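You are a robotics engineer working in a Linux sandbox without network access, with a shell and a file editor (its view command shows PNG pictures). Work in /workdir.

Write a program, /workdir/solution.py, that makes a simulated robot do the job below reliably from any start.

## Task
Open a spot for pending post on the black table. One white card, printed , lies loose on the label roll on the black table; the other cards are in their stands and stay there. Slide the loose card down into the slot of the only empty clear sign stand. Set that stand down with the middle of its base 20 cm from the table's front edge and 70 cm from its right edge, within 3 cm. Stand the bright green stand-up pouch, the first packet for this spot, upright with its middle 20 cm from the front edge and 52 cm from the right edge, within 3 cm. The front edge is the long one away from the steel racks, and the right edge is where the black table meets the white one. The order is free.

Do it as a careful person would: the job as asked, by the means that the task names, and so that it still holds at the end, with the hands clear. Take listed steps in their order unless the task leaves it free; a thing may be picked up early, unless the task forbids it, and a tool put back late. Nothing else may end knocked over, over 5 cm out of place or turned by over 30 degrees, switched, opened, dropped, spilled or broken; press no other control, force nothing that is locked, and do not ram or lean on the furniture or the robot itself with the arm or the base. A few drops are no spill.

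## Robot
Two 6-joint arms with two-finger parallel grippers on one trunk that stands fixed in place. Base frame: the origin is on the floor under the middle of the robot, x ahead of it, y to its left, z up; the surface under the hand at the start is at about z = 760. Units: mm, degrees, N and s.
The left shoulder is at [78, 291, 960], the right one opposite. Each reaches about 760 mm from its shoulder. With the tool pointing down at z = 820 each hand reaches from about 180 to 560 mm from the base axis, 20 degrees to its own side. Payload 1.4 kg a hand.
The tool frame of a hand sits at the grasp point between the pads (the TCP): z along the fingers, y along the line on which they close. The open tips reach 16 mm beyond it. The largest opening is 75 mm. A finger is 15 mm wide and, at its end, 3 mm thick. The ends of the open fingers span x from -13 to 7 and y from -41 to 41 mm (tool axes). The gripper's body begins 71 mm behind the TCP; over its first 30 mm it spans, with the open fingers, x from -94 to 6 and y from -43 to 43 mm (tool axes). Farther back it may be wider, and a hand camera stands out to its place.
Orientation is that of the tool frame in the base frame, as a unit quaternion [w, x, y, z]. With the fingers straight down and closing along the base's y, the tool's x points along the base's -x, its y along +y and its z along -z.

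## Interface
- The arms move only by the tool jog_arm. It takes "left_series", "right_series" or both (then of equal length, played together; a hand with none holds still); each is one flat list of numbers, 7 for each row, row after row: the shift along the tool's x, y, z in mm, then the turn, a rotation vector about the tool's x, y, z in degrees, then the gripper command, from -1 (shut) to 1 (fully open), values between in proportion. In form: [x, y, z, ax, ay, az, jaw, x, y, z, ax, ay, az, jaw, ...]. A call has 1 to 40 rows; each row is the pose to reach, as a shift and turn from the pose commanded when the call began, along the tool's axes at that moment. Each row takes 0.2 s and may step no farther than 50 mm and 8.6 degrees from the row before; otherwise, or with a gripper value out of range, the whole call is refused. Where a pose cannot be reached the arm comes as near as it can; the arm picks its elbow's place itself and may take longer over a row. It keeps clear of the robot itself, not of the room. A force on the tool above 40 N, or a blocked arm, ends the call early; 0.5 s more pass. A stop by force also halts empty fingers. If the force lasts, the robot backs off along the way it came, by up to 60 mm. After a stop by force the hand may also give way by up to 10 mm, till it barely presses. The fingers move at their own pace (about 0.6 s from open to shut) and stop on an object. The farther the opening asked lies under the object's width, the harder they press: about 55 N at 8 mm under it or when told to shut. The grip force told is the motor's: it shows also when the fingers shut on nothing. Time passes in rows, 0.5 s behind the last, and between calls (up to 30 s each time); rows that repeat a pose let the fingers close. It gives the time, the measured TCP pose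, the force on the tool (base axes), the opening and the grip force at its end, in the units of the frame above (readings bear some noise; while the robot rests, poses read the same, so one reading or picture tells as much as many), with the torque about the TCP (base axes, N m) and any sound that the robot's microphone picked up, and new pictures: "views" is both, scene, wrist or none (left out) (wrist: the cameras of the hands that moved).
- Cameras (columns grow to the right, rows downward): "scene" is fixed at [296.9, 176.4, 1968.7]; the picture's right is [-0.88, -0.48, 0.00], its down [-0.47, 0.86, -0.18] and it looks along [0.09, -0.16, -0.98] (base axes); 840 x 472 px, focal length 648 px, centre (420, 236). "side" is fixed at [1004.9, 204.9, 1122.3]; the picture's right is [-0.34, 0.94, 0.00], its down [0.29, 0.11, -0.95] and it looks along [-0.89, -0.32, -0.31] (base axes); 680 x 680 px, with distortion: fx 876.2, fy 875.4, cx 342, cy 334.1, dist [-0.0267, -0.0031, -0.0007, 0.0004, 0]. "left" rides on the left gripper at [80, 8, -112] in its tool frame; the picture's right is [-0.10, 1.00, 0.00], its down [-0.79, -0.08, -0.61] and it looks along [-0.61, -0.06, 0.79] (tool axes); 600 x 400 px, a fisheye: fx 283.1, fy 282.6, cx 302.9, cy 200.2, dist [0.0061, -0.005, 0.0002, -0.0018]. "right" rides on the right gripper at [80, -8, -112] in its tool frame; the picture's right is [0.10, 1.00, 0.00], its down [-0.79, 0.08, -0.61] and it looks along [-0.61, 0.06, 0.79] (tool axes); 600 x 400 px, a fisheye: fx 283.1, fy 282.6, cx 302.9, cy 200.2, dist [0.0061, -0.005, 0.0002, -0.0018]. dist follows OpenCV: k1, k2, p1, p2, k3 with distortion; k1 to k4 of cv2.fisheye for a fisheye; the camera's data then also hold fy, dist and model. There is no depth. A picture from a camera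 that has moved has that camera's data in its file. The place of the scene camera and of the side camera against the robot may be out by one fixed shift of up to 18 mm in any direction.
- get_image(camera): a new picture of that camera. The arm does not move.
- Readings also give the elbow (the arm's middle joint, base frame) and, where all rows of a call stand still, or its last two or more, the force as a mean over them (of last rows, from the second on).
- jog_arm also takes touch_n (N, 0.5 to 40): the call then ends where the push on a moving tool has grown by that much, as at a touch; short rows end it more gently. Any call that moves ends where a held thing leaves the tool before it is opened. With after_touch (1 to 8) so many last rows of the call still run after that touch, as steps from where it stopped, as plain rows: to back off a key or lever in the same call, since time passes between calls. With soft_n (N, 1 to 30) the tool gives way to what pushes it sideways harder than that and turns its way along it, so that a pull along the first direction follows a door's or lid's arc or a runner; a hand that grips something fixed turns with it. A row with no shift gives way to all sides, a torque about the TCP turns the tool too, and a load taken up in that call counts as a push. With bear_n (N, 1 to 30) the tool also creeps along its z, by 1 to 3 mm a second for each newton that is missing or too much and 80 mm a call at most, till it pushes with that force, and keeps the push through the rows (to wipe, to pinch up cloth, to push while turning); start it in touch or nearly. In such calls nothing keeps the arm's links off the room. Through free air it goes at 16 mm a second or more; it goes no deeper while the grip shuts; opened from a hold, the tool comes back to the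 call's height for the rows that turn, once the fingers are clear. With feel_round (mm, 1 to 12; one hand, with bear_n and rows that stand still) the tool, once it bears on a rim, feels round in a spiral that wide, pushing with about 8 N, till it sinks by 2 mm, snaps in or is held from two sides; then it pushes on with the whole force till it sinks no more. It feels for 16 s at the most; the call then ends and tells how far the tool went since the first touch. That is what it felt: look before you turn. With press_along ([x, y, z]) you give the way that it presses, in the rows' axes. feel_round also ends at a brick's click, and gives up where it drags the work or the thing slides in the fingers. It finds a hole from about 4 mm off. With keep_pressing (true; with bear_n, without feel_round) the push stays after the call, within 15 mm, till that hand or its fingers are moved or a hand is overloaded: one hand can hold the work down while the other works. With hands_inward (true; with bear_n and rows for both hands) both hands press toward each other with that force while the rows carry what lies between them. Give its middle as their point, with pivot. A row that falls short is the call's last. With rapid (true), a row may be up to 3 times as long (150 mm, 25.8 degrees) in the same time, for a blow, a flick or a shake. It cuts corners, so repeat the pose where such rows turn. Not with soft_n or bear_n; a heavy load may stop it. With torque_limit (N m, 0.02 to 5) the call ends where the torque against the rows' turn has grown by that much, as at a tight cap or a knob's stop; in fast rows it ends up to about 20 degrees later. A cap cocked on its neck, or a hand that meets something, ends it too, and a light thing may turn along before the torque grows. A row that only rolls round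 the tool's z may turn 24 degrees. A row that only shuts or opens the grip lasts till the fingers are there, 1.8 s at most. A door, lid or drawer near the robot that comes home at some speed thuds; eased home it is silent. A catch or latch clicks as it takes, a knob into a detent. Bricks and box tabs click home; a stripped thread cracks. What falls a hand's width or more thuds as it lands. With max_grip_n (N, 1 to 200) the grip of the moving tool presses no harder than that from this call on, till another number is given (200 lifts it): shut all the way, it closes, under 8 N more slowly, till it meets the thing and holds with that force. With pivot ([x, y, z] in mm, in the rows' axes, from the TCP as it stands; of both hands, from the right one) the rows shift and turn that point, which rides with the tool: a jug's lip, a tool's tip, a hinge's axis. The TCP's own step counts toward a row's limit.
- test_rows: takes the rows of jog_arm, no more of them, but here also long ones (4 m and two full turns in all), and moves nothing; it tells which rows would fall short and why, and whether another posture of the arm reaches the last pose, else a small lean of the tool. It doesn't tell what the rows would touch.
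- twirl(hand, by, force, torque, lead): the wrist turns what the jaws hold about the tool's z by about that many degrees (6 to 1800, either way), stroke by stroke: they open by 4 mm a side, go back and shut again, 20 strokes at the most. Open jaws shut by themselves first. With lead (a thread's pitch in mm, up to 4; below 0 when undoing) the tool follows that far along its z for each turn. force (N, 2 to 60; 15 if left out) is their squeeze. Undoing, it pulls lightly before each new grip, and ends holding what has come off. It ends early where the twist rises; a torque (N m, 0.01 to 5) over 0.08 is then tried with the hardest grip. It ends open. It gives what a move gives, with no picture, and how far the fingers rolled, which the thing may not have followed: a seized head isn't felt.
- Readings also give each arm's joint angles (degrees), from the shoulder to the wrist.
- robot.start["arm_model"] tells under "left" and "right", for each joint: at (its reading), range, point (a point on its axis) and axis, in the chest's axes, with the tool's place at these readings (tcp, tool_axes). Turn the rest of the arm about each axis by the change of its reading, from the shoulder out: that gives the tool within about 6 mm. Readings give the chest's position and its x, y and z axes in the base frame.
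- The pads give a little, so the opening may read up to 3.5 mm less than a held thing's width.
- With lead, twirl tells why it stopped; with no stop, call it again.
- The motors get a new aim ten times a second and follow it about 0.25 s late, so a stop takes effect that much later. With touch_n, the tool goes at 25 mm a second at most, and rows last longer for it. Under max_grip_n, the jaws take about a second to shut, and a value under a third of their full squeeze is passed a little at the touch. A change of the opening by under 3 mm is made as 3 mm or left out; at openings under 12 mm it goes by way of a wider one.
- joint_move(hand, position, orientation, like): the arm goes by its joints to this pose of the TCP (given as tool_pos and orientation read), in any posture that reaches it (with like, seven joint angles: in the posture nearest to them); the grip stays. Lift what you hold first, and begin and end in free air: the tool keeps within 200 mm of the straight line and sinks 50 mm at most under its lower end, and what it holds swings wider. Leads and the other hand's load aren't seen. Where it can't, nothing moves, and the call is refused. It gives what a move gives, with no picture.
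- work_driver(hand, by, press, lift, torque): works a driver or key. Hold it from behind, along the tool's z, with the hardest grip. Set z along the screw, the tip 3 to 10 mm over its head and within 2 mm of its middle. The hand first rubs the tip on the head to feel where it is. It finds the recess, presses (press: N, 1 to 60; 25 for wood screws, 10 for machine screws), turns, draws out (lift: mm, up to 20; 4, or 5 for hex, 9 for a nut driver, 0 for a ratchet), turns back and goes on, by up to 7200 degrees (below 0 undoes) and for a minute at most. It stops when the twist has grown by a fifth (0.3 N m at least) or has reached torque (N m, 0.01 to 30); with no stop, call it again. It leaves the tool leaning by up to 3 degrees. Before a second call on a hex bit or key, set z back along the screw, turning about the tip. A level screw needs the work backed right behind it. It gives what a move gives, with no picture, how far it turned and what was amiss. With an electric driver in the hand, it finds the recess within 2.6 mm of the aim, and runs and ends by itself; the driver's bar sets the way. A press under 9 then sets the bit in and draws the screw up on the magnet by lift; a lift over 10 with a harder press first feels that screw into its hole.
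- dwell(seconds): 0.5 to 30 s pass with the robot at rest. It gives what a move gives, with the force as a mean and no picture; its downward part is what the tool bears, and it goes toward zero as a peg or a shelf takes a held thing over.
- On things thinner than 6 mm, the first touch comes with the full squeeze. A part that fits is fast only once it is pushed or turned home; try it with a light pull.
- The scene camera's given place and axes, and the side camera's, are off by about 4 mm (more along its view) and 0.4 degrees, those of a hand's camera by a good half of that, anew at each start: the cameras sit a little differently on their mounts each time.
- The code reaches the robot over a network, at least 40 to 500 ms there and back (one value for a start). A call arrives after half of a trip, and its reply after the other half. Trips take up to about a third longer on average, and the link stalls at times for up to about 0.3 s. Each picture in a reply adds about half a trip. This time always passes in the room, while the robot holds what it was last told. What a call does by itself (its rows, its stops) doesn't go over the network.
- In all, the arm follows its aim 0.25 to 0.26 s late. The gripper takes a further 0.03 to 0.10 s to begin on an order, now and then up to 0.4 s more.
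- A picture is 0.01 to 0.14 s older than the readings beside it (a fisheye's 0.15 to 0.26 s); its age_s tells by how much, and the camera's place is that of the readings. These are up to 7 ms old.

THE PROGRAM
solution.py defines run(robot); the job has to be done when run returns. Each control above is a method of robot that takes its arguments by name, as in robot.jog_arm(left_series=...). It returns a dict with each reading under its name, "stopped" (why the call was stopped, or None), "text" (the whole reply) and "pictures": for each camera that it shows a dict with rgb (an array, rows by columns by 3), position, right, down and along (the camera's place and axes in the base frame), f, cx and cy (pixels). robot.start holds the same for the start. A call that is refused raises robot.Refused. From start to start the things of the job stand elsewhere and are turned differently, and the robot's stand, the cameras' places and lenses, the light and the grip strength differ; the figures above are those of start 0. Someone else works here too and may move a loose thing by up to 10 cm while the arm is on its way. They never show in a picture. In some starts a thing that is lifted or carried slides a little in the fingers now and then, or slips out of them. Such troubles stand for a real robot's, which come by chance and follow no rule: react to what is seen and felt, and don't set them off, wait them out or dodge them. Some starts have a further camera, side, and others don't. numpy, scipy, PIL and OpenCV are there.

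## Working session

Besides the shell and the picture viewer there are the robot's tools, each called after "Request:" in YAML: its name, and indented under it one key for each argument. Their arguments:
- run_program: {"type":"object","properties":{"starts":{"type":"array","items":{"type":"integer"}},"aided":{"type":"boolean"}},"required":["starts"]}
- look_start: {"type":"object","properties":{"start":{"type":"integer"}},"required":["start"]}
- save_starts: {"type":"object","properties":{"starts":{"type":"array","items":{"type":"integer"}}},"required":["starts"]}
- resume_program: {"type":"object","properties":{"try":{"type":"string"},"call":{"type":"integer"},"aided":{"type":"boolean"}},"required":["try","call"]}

Start 0 reads:
t: 0.0
left_tool_pos: [294.5, 154.0, 968.5]
left_orientation: [-0.002, 0.002, 1.0, -0.004]
left_contact_force: [0.4, 0.6, 0.1]
left_moment: [-0.01, -0.05, 0.01]
left_finger_gap: 75.0
left_grip_force: 0.1
left_joint angles: [27.4, 9.2, 0.0, 97.2, 73.5, 89.5, 27.2]
left_elbow: [115.1, 271.2, 1221.0]
right_tool_pos: [298.0, -148.2, 968.5]
right_orientation: [-0.001, 0.0, 1.0, 0.004]
right_contact_force: [0.4, 0.0, 0.3]
right_moment: [0.02, 0.01, 0.0]
right_finger_gap: 75.0
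right_grip_force: 0.2
right_joint angles: [28.1, 10.4, 0.0, 95.8, 73.6, 89.6, 28.1]
right_elbow: [120.0, -268.0, 1220.0]
chest position: [0.0, 0.1, 959.8]
chest axes: [[1.0, -0.0002, 0.0], [0.0002, 1.0, 0.0], [0.0, 0.0, 1.0]]
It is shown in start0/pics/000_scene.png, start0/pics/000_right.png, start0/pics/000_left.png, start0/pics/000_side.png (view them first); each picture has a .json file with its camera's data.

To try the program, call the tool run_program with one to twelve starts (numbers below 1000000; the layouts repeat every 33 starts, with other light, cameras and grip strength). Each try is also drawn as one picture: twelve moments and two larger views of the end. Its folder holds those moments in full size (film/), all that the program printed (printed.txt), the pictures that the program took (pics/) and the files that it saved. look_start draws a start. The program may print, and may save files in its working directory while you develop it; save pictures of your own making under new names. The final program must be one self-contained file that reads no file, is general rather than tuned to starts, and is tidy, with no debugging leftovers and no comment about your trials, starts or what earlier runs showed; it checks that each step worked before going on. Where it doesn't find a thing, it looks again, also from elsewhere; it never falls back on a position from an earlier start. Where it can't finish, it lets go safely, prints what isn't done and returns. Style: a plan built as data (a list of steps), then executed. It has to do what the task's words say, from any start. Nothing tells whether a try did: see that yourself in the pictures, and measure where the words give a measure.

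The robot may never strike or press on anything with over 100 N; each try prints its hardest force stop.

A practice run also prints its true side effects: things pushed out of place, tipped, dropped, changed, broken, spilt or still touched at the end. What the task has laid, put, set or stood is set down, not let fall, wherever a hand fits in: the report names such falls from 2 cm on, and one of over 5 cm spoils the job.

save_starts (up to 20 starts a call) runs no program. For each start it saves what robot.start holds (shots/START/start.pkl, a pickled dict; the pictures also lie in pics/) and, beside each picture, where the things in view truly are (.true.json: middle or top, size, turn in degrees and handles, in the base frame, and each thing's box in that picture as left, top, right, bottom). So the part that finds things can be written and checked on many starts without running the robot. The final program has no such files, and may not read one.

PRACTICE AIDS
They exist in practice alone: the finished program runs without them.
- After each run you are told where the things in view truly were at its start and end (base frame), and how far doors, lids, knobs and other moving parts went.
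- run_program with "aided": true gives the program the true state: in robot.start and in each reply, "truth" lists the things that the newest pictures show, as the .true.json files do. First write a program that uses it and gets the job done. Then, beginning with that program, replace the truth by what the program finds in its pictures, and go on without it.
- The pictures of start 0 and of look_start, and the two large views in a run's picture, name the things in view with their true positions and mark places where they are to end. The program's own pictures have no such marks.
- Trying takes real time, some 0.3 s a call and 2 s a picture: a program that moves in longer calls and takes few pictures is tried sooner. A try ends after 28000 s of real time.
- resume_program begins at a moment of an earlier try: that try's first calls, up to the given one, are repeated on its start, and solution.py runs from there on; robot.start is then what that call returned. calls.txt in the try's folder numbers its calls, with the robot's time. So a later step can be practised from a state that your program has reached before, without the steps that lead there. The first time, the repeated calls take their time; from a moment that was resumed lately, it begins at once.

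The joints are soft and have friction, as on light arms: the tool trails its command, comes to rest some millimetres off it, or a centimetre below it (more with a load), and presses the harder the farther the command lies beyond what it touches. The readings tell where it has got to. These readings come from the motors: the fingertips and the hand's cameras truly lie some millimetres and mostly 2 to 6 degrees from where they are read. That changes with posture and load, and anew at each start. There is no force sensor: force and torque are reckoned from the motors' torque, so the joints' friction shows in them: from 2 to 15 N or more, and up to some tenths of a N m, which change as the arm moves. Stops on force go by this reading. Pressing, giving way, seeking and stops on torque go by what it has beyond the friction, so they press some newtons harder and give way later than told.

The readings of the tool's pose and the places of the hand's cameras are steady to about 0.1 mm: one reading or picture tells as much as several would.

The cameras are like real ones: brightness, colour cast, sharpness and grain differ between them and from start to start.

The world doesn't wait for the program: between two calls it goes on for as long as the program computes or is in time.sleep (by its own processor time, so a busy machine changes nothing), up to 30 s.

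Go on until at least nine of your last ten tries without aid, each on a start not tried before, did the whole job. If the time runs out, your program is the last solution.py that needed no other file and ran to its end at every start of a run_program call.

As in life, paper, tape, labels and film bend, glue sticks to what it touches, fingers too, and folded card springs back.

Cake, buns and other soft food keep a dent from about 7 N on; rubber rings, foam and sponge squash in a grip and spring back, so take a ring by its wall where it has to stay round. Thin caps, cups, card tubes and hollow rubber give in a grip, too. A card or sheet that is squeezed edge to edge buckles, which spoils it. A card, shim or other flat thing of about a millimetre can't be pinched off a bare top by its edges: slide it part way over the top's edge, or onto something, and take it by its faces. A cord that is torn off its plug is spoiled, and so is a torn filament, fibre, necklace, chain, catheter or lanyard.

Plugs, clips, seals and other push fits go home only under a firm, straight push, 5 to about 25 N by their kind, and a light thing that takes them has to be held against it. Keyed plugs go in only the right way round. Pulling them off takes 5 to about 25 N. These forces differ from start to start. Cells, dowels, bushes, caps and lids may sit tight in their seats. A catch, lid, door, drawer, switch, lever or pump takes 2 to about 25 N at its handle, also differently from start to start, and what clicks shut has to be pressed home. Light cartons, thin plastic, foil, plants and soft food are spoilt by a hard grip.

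```bash
cd /workdir; ls -laR . | head -50; cat start0/pics/*.json; nproc; free -g; python3 -c "import cv2, numpy, scipy; print(cv2.__version__, numpy.__version__, scipy.__version__)"
```

```text
.:
total 16
drwxr-xr-x  4 agent agent 4096 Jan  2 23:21 .
drwxr-xr-x 22 root  root  4096 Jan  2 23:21 ..
drwxr-xr-x  2 agent agent 4096 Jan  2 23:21 pics
drwxr-xr-x  3 agent agent 4096 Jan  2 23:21 start0

./pics:
total 8
drwxr-xr-x 2 agent agent 4096 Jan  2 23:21 .
drwxr-xr-x 4 agent agent 4096 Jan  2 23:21 ..

./start0:
total 12
drwxr-xr-x 3 agent agent 4096 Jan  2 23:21 .
drwxr-xr-x 4 agent agent 4096 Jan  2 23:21 ..
drwxr-xr-x 2 agent agent 4096 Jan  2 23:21 pics

./start0/pics:
total 1788
drwxr-xr-x 2 agent agent   4096 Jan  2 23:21 .
drwxr-xr-x 3 agent agent   4096 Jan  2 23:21 ..
-rw-r--r-- 1 agent agent    274 Jan  1  1970 000_left.json
-rw-r--r-- 1 agent agent 328757 Jan  1  1970 000_left.png
-rw-r--r-- 1 agent agent    273 Jan  1  1970 000_right.json
-rw-r--r-- 1 agent agent 289165 Jan  1  1970 000_right.png
-rw-r--r-- 1 agent agent    195 Jan  1  1970 000_scene.json
-rw-r--r-- 1 agent agent 515122 Jan  1  1970 000_scene.png
-rw-r--r-- 1 agent agent    276 Jan  1  1970 000_side.json
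-rw-r--r-- 1 agent agent 666360 Jan  1  1970 000_side.png
{"position": [217.5, 164.4, 1081.1], "right": [0.1021, 0.9947, -0.0075], "down": [0.7886, -0.0763, 0.6101], "along": [0.6063, -0.0682, -0.7922], "f": 283.1, "cx": 302.9, "cy": 200.2, "fy": 282.6, "dist": [0.0061, -0.005, 0.0002, -0.0018], "model": "fisheye", "age_s": 0.199}{"position": [218.6, -156.7, 1081.1], "right": [-0.0956, 0.9954, 0.0086], "down": [0.7876, 0.0703, 0.6121], "along": [0.6086, 0.0653, -0.7907], "f": 283.1, "cx": 302.9, "cy": 200.2, "fy": 282.6, "dist": [0.0061, -0.005, 0.0002, -0.0018], "model": "fisheye", "age_s": 0.223}{"position": [296.9, 176.4, 1968.7], "right": [-0.88, -0.4751, 0.0], "down": [-0.4669, 0.8649, -0.1843], "along": [0.0876, -0.1622, -0.9829], "f": 648.4, "cx": 420.0, "cy": 236.0, "age_s": 0.029}{"position": [1004.9, 204.9, 1122.3], "right": [-0.3414, 0.9399, 0.0], "down": [0.2905, 0.1055, -0.951], "along": [-0.8939, -0.3247, -0.3091], "f": 876.2, "cx": 342.0, "cy": 334.1, "fy": 875.4, "dist": [-0.0267, -0.0031, -0.0007, 0.0004, 0], "model": "radial", "age_s": 0.036}2
               total        used        free      shared  buff/cache   available
Mem:               3           0           3           0           0           3
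Swap:              0           0           0
4.12.0 2.3.5 1.16.1
```

View /workdir/start0/pics/000_scene.png

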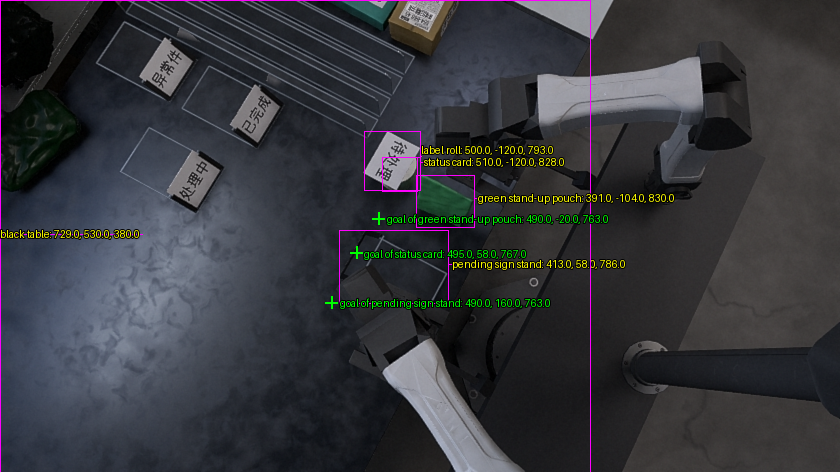

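View /workdir/start0/pics/000_right.png

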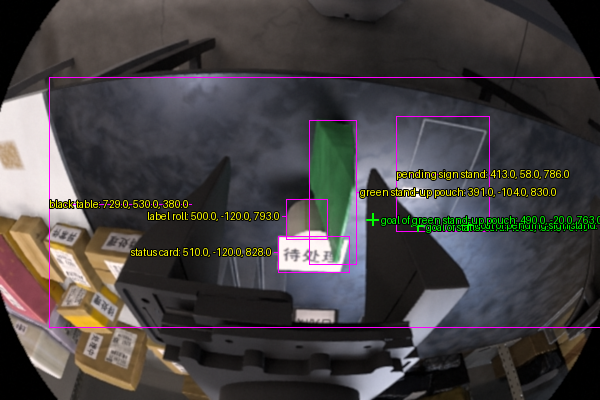

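View /workdir/start0/pics/000_left.png

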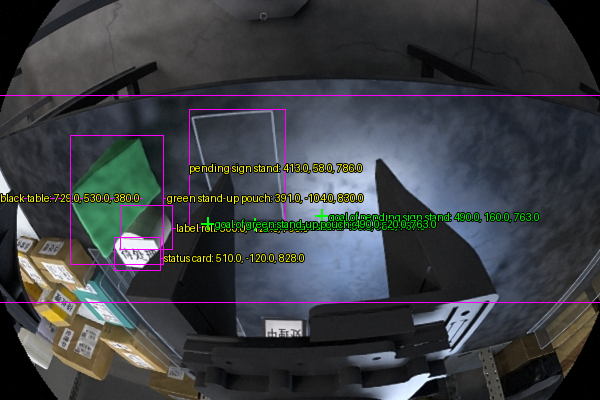

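View /workdir/start0/pics/000_side.png

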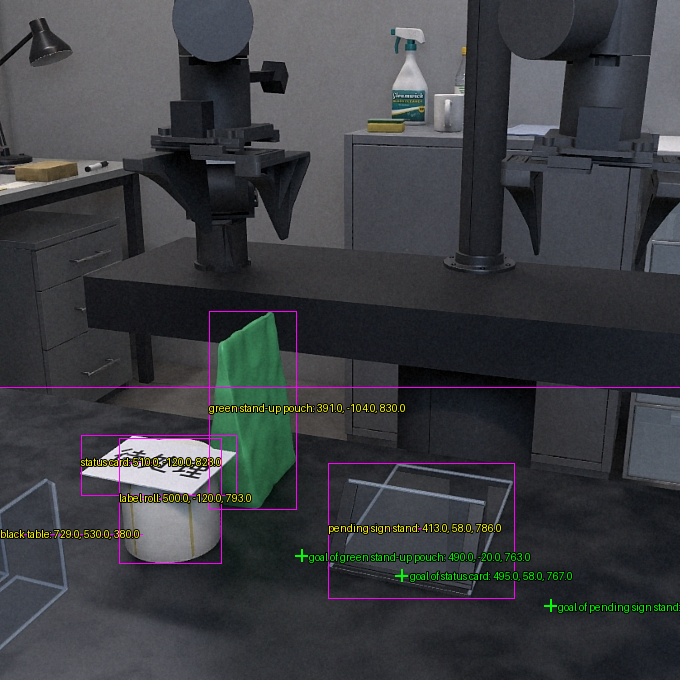

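Request:
save_starts:
  starts: [0,1,2,3,4,5,6,7,8,9,10,11,12,13,14,15,16,17,18,19]

```text
shots/0: start.pkl, pics/000_scene.true.json, pics/000_right.true.json, pics/000_left.true.json, pics/000_side.true.json
shots/1: start.pkl, pics/000_scene.true.json, pics/000_right.true.json, pics/000_left.true.json, pics/000_side.true.json
shots/2: start.pkl, pics/000_scene.true.json, pics/000_right.true.json, pics/000_left.true.json, pics/000_side.true.json
shots/3: start.pkl, pics/000_scene.true.json, pics/000_right.true.json, pics/000_left.true.json, pics/000_side.true.json
shots/4: start.pkl, pics/000_scene.true.json, pics/000_right.true.json, pics/000_left.true.json, pics/000_side.true.json
shots/5: start.pkl, pics/000_scene.true.json, pics/000_right.true.json, pics/000_left.true.json, pics/000_side.true.json
shots/6: start.pkl, pics/000_scene.true.json, pics/000_right.true.json, pics/000_left.true.json, pics/000_side.true.json
shots/7: start.pkl, pics/000_scene.true.json, pics/000_right.true.json, pics/000_left.true.json, pics/000_side.true.json
shots/8: start.pkl, pics/000_scene.true.json, pics/000_right.true.json, pics/000_left.true.json, pics/000_side.true.json
shots/9: start.pkl, pics/000_scene.true.json, pics/000_right.true.json, pics/000_left.true.json, pics/000_side.true.json
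shots/10: start.pkl, pics/000_scene.true.json, pics/000_right.true.json, pics/000_left.true.json, pics/000_side.true.json
shots/11: start.pkl, pics/000_scene.true.json, pics/000_right.true.json, pics/000_left.true.json, pics/000_side.true.json
shots/12: start.pkl, pics/000_scene.true.json, pics/000_right.true.json, pics/000_left.true.json, pics/000_side.true.json
shots/13: start.pkl, pics/000_scene.true.json, pics/000_right.true.json, pics/000_left.true.json, pics/000_side.true.json
shots/14: start.pkl, pics/000_scene.true.json, pics/000_right.true.json, pics/000_left.true.json, pics/000_side.true.json
shots/15: start.pkl, pics/000_scene.true.json, pics/000_right.true.json, pics/000_left.true.json, pics/000_side.true.json
shots/16: start.pkl, pics/000_scene.true.json, pics/000_right.true.json, pics/000_left.true.json, pics/000_side.true.json
shots/17: start.pkl, pics/000_scene.true.json, pics/000_right.true.json, pics/000_left.true.json, pics/000_side.true.json
shots/18: start.pkl, pics/000_scene.true.json, pics/000_right.true.json, pics/000_left.true.json, pics/000_side.true.json
shots/19: start.pkl, pics/000_scene.true.json, pics/000_right.true.json, pics/000_left.true.json, pics/000_side.true.json
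```

```bash
cd /workdir; ls -R shots/0; for f in shots/0/pics/*.true.json; do echo $f; cat $f; echo; done; python3 -c "
import pickle
d=pickle.load(open('shots/0/start.pkl','rb'))
for k,v in d.items():
    if k=='pictures':
        for c,p in v.items(): print(c,{a:(b if a!='rgb' else b.shape) for a,b in p.items()})
    else: print(k,repr(v))
"
```

```text
shots/0:
pics
start.pkl

shots/0/pics:
000_left.json
000_left.png
000_left.true.json
000_right.json
000_right.png
000_right.true.json
000_scene.json
000_scene.png
000_scene.true.json
000_side.json
000_side.png
000_side.true.json
shots/0/pics/000_left.true.json
{"time_s": 0.0, "things": [{"name": "status card", "centre": [510.0, -120.0, 828.0], "size": [90.0, 68.0, 1.0], "yaw": 90.0, "tilt": 0, "foot_top_z": [827.0, 828.0], "box": [114, 237, 160, 270]}, {"name": "pending sign stand slot", "top": [495.0, 58.0, 767.0], "size": [93.0, 2.0], "yaw": 90.0}, {"name": "pending sign stand", "centre": [413.0, 58.0, 786.0], "size": [104.0, 176.0, 52.0], "yaw": 90.0, "tilt": 0, "foot_top_z": [760.0, 812.0], "box": [189, 109, 285, 227]}, {"name": "black table", "centre": [729.0, 530.0, 380.0], "size": [2140.0, 878.0, 760.0], "yaw": -90.0, "tilt": 0, "foot_top_z": [0.0, 760.0], "box": [-2, 95, 612, 302]}, {"name": "green stand-up pouch", "centre": [391.0, -104.0, 830.0], "size": [53.0, 100.0, 140.0], "yaw": -90.0, "tilt": 0, "foot_top_z": [760.0, 900.0], "box": [70, 135, 163, 264]}, {"name": "label roll", "centre": [500.0, -120.0, 793.0], "size": [72.0, 72.0, 67.0], "yaw": -90.0, "tilt": 0, "foot_top_z": [760.0, 827.0], "box": [120, 205, 172, 249]}]}
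shots/0/pics/000_right.true.json
{"time_s": 0.0, "things": [{"name": "status card", "centre": [510.0, -120.0, 828.0], "size": [90.0, 68.0, 1.0], "yaw": 90.0, "tilt": 0, "foot_top_z": [827.0, 828.0], "box": [278, 236, 349, 272]}, {"name": "pending sign stand slot", "top": [495.0, 58.0, 767.0], "size": [93.0, 2.0], "yaw": 90.0}, {"name": "pending sign stand", "centre": [413.0, 58.0, 786.0], "size": [104.0, 176.0, 52.0], "yaw": 90.0, "tilt": 0, "foot_top_z": [760.0, 812.0], "box": [396, 116, 489, 231]}, {"name": "black table", "centre": [729.0, 530.0, 380.0], "size": [2140.0, 878.0, 760.0], "yaw": -90.0, "tilt": 0, "foot_top_z": [0.0, 760.0], "box": [49, 77, 612, 327]}, {"name": "green stand-up pouch", "centre": [391.0, -104.0, 830.0], "size": [53.0, 100.0, 140.0], "yaw": -90.0, "tilt": 0, "foot_top_z": [760.0, 900.0], "box": [309, 120, 356, 264]}, {"name": "label roll", "centre": [500.0, -120.0, 793.0], "size": [72.0, 72.0, 67.0], "yaw": -90.0, "tilt": 0, "foot_top_z": [760.0, 827.0], "box": [286, 199, 327, 239]}]}
shots/0/pics/000_scene.true.json
{"time_s": 0.0, "things": [{"name": "status card", "centre": [510.0, -120.0, 828.0], "size": [90.0, 68.0, 1.0], "yaw": 90.0, "tilt": 0, "foot_top_z": [827.0, 828.0], "box": [364, 131, 420, 190]}, {"name": "pending sign stand slot", "top": [495.0, 58.0, 767.0], "size": [93.0, 2.0], "yaw": 90.0}, {"name": "pending sign stand", "centre": [413.0, 58.0, 786.0], "size": [104.0, 176.0, 52.0], "yaw": 90.0, "tilt": 0, "foot_top_z": [760.0, 812.0], "box": [339, 230, 448, 303]}, {"name": "black table", "centre": [729.0, 530.0, 380.0], "size": [2140.0, 878.0, 760.0], "yaw": -90.0, "tilt": 0, "foot_top_z": [0.0, 760.0], "box": [0, 0, 590, 472]}, {"name": "green stand-up pouch", "centre": [391.0, -104.0, 830.0], "size": [53.0, 100.0, 140.0], "yaw":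 -90.0, "tilt": 0, "foot_top_z": [760.0, 900.0], "box": [416, 175, 474, 227]}, {"name": "label roll", "centre": [500.0, -120.0, 793.0], "size": [72.0, 72.0, 67.0], "yaw": -90.0, "tilt": 0, "foot_top_z": [760.0, 827.0], "box": [382, 157, 417, 191]}]}
shots/0/pics/000_side.true.json
{"time_s": 0.0, "things": [{"name": "status card", "centre": [510.0, -120.0, 828.0], "size": [90.0, 68.0, 1.0], "yaw": 90.0, "tilt": 0, "foot_top_z": [827.0, 828.0], "box": [81, 435, 236, 495]}, {"name": "pending sign stand slot", "top": [495.0, 58.0, 767.0], "size": [93.0, 2.0], "yaw": 90.0}, {"name": "pending sign stand", "centre": [413.0, 58.0, 786.0], "size": [104.0, 176.0, 52.0], "yaw": 90.0, "tilt": 0, "foot_top_z": [760.0, 812.0], "box": [328, 463, 514, 598]}, {"name": "black table", "centre": [729.0, 530.0, 380.0], "size": [2140.0, 878.0, 760.0], "yaw": -90.0, "tilt": 0, "foot_top_z": [0.0, 760.0], "box": [-7, 387, 691, 681]}, {"name": "green stand-up pouch", "centre": [391.0, -104.0, 830.0], "size": [53.0, 100.0, 140.0], "yaw": -90.0, "tilt": 0, "foot_top_z": [760.0, 900.0], "box": [209, 311, 296, 509]}, {"name": "label roll", "centre": [500.0, -120.0, 793.0], "size": [72.0, 72.0, 67.0], "yaw": -90.0, "tilt": 0, "foot_top_z": [760.0, 827.0], "box": [119, 438, 221, 563]}]}
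stopped None
text 't: 0.0\nleft_tool_pos: [294.5, 154.0, 968.5]\nleft_orientation: [-0.002, 0.002, 1.0, -0.004]\nleft_contact_force: [0.4, 0.6, 0.1]\nleft_moment: [-0.01, -0.05, 0.01]\nleft_finger_gap: 75.0\nleft_grip_force: 0.1\nleft_joint angles: [27.4, 9.2, 0.0, 97.2, 73.5, 89.5, 27.2]\nleft_elbow: [115.1, 271.2, 1221.0]\nright_tool_pos: [298.0, -148.2, 968.5]\nright_orientation: [-0.001, 0.0, 1.0, 0.004]\nright_contact_force: [0.4, 0.0, 0.3]\nright_moment: [0.02, 0.01, 0.0]\nright_finger_gap: 75.0\nright_grip_force: 0.2\nright_joint angles: [28.1, 10.4, 0.0, 95.8, 73.6, 89.6, 28.1]\nright_elbow: [120.0, -268.0, 1220.0]\nchest position: [0.0, 0.1, 959.8]\nchest axes: [[1.0, -0.0002, 0.0], [0.0002, 1.0, 0.0], [0.0, 0.0, 1.0]]'
t 0.0
left_tool_pos [294.5, 154.0, 968.5]
left_orientation [-0.002, 0.002, 1.0, -0.004]
left_contact_force [0.4, 0.6, 0.1]
left_moment [-0.01, -0.05, 0.01]
left_finger_gap 75.0
left_grip_force 0.1
left_joint angles [27.4, 9.2, 0.0, 97.2, 73.5, 89.5, 27.2]
left_elbow [115.1, 271.2, 1221.0]
right_tool_pos [298.0, -148.2, 968.5]
right_orientation [-0.001, 0.0, 1.0, 0.004]
right_contact_force [0.4, 0.0, 0.3]
right_moment [0.02, 0.01, 0.0]
right_finger_gap 75.0
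right_grip_force 0.2
right_joint angles [28.1, 10.4, 0.0, 95.8, 73.6, 89.6, 28.1]
right_elbow [120.0, -268.0, 1220.0]
chest position [0.0, 0.1, 959.8]
chest axes [[1.0, -0.0002, 0.0], [0.0002, 1.0, 0.0], [0.0, 0.0, 1.0]]
scene {'position': array([ 296.9,  176.4, 1968.7]), 'right': array([-0.88  , -0.4751,  0.    ]), 'down': array([-0.4669,  0.8649, -0.1843]), 'along': array([ 0.0876, -0.1622, -0.9829]), 'f': 648.4, 'cx': 420.0, 'cy': 236.0, 'age_s': 0.029, 'rgb': (472, 840, 3)}
right {'position': array([ 218.6, -156.7, 1081.1]), 'right': array([-0.0956,  0.9954,  0.0086]), 'down': array([0.7876, 0.0703, 0.6121]), 'along': array([ 0.6086,  0.0653, -0.7907]), 'f': 283.1, 'cx': 302.9, 'cy': 200.2, 'fy': 282.6, 'dist': array([ 0.0061, -0.005 ,  0.0002, -0.0018]), 'model': 'fisheye', 'age_s': 0.223, 'rgb': (400, 600, 3)}
left {'position': array([ 217.5,  164.4, 1081.1]), 'right': array([ 0.1021,  0.9947, -0.0075]), 'down': array([ 0.7886, -0.0763,  0.6101]), 'along': array([ 0.6063, -0.0682, -0.7922]), 'f': 283.1, 'cx': 302.9, 'cy': 200.2, 'fy': 282.6, 'dist': array([ 0.0061, -0.005 ,  0.0002, -0.0018]), 'model': 'fisheye', 'age_s': 0.199, 'rgb': (400, 600, 3)}
side {'position': array([1004.9,  204.9, 1122.3]), 'right': array([-0.3414,  0.9399,  0.    ]), 'down': array([ 0.2905,  0.1055, -0.951 ]), 'along': array([-0.8939, -0.3247, -0.3091]), 'f': 876.2, 'cx': 342.0, 'cy': 334.1, 'fy': 875.4, 'dist': array([-0.0267, -0.0031, -0.0007,  0.0004,  0.    ]), 'model': 'radial', 'age_s': 0.036, 'rgb': (680, 680, 3)}
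arm_model {'left': {'at': [27.41, 9.2, 0.0, 97.25, 73.51, 89.49, 27.21], 'range': [[-148.0, 173.0], [-88.0, 118.0], [0.0, 0.0], [2.0, 175.0], [-88.0, 88.0], [2.0, 178.0], [-118.0, 118.0]], 'point': [[60.0, 300.0, -40.9], [77.7, 290.8, 0.0], [77.7, 290.8, 0.0], [115.2, 271.3, 260.6], [338.9, 155.3, 248.8], [374.0, 137.1, 174.8], [338.8, 155.0, 139.5]], 'axis': [[0.0, 0.0, -1.0], [0.4604, 0.8877, 0.0], [0.0, 0.0, 0.0], [0.4604, 0.8877, 0.0], [0.4604, 0.8877, 0.0], [0.8877, -0.4604, 0.0007], [0.0034, 0.0082, 1.0]], 'slides': [False, False, False, False, False, False, False], 'tcp': [294.4, 154.1, 8.6], 'tool_axes': [[-1.0, 0.0035, 0.0034], [0.0035, 1.0, -0.0082], [-0.0034, -0.0082, -1.0]]}, 'right': {'at': [28.05, 10.41, 0.0, 95.8, 73.64, 89.59, 28.08], 'range': [[-148.0, 173.0], [-88.0, 118.0], [0.0, 0.0], [2.0, 175.0], [-88.0, 88.0], [2.0, 178.0], [-118.0, 118.0]], 'point': [[60.0, -300.0, -40.9], [77.6, -290.6, 0.0], [77.6, -290.6, 0.0], [119.7, -268.1, 259.7], [342.1, -149.6, 248.9], [377.2, -131.0, 175.0], [342.3, -149.3, 139.6]], 'axis': [[0.0, 0.0, 1.0], [-0.4703, 0.8825, 0.0], [0.0, 0.0, 0.0], [-0.4703, 0.8825, 0.0], [-0.4703, 0.8825, 0.0], [-0.8825, -0.4703, -0.0026], [-0.0011, 0.0076, -1.0]], 'slides': [False, False, False, False, False, False, False], 'tcp': [298.1, -148.3, 8.6], 'tool_axes': [[-1.0, 0.0005, 0.0011], [0.0005, 1.0, 0.0076], [-0.0011, 0.0076, -1.0]]}}
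```

Request:
save_starts:
  starts: [20,21,22,23,24,25,26,27,28,29,30,31,32,33,34,35,36,37,38,39]

```text
shots/20: start.pkl, pics/000_scene.true.json, pics/000_right.true.json, pics/000_left.true.json, pics/000_side.true.json
shots/21: start.pkl, pics/000_scene.true.json, pics/000_right.true.json, pics/000_left.true.json, pics/000_side.true.json
shots/22: start.pkl, pics/000_scene.true.json, pics/000_right.true.json, pics/000_left.true.json, pics/000_side.true.json
shots/23: start.pkl, pics/000_scene.true.json, pics/000_right.true.json, pics/000_left.true.json, pics/000_side.true.json
shots/24: start.pkl, pics/000_scene.true.json, pics/000_right.true.json, pics/000_left.true.json, pics/000_side.true.json
shots/25: start.pkl, pics/000_scene.true.json, pics/000_right.true.json, pics/000_left.true.json, pics/000_side.true.json
shots/26: start.pkl, pics/000_scene.true.json, pics/000_right.true.json, pics/000_left.true.json, pics/000_side.true.json
shots/27: start.pkl, pics/000_scene.true.json, pics/000_right.true.json, pics/000_left.true.json, pics/000_side.true.json
shots/28: start.pkl, pics/000_scene.true.json, pics/000_right.true.json, pics/000_left.true.json, pics/000_side.true.json
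shots/29: start.pkl, pics/000_scene.true.json, pics/000_right.true.json, pics/000_left.true.json, pics/000_side.true.json
shots/30: start.pkl, pics/000_scene.true.json, pics/000_right.true.json, pics/000_left.true.json, pics/000_side.true.json
shots/31: start.pkl, pics/000_scene.true.json, pics/000_right.true.json, pics/000_left.true.json, pics/000_side.true.json
shots/32: start.pkl, pics/000_scene.true.json, pics/000_right.true.json, pics/000_left.true.json, pics/000_side.true.json
shots/33: start.pkl, pics/000_scene.true.json, pics/000_right.true.json, pics/000_left.true.json, pics/000_side.true.json
shots/34: start.pkl, pics/000_scene.true.json, pics/000_right.true.json, pics/000_left.true.json, pics/000_side.true.json
shots/35: start.pkl, pics/000_scene.true.json, pics/000_right.true.json, pics/000_left.true.json, pics/000_side.true.json
shots/36: start.pkl, pics/000_scene.true.json, pics/000_right.true.json, pics/000_left.true.json, pics/000_side.true.json
shots/37: start.pkl, pics/000_scene.true.json, pics/000_right.true.json, pics/000_left.true.json, pics/000_side.true.json
shots/38: start.pkl, pics/000_scene.true.json, pics/000_right.true.json, pics/000_left.true.json, pics/000_side.true.json
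shots/39: start.pkl, pics/000_scene.true.json, pics/000_right.true.json, pics/000_left.true.json, pics/000_side.true.json
```

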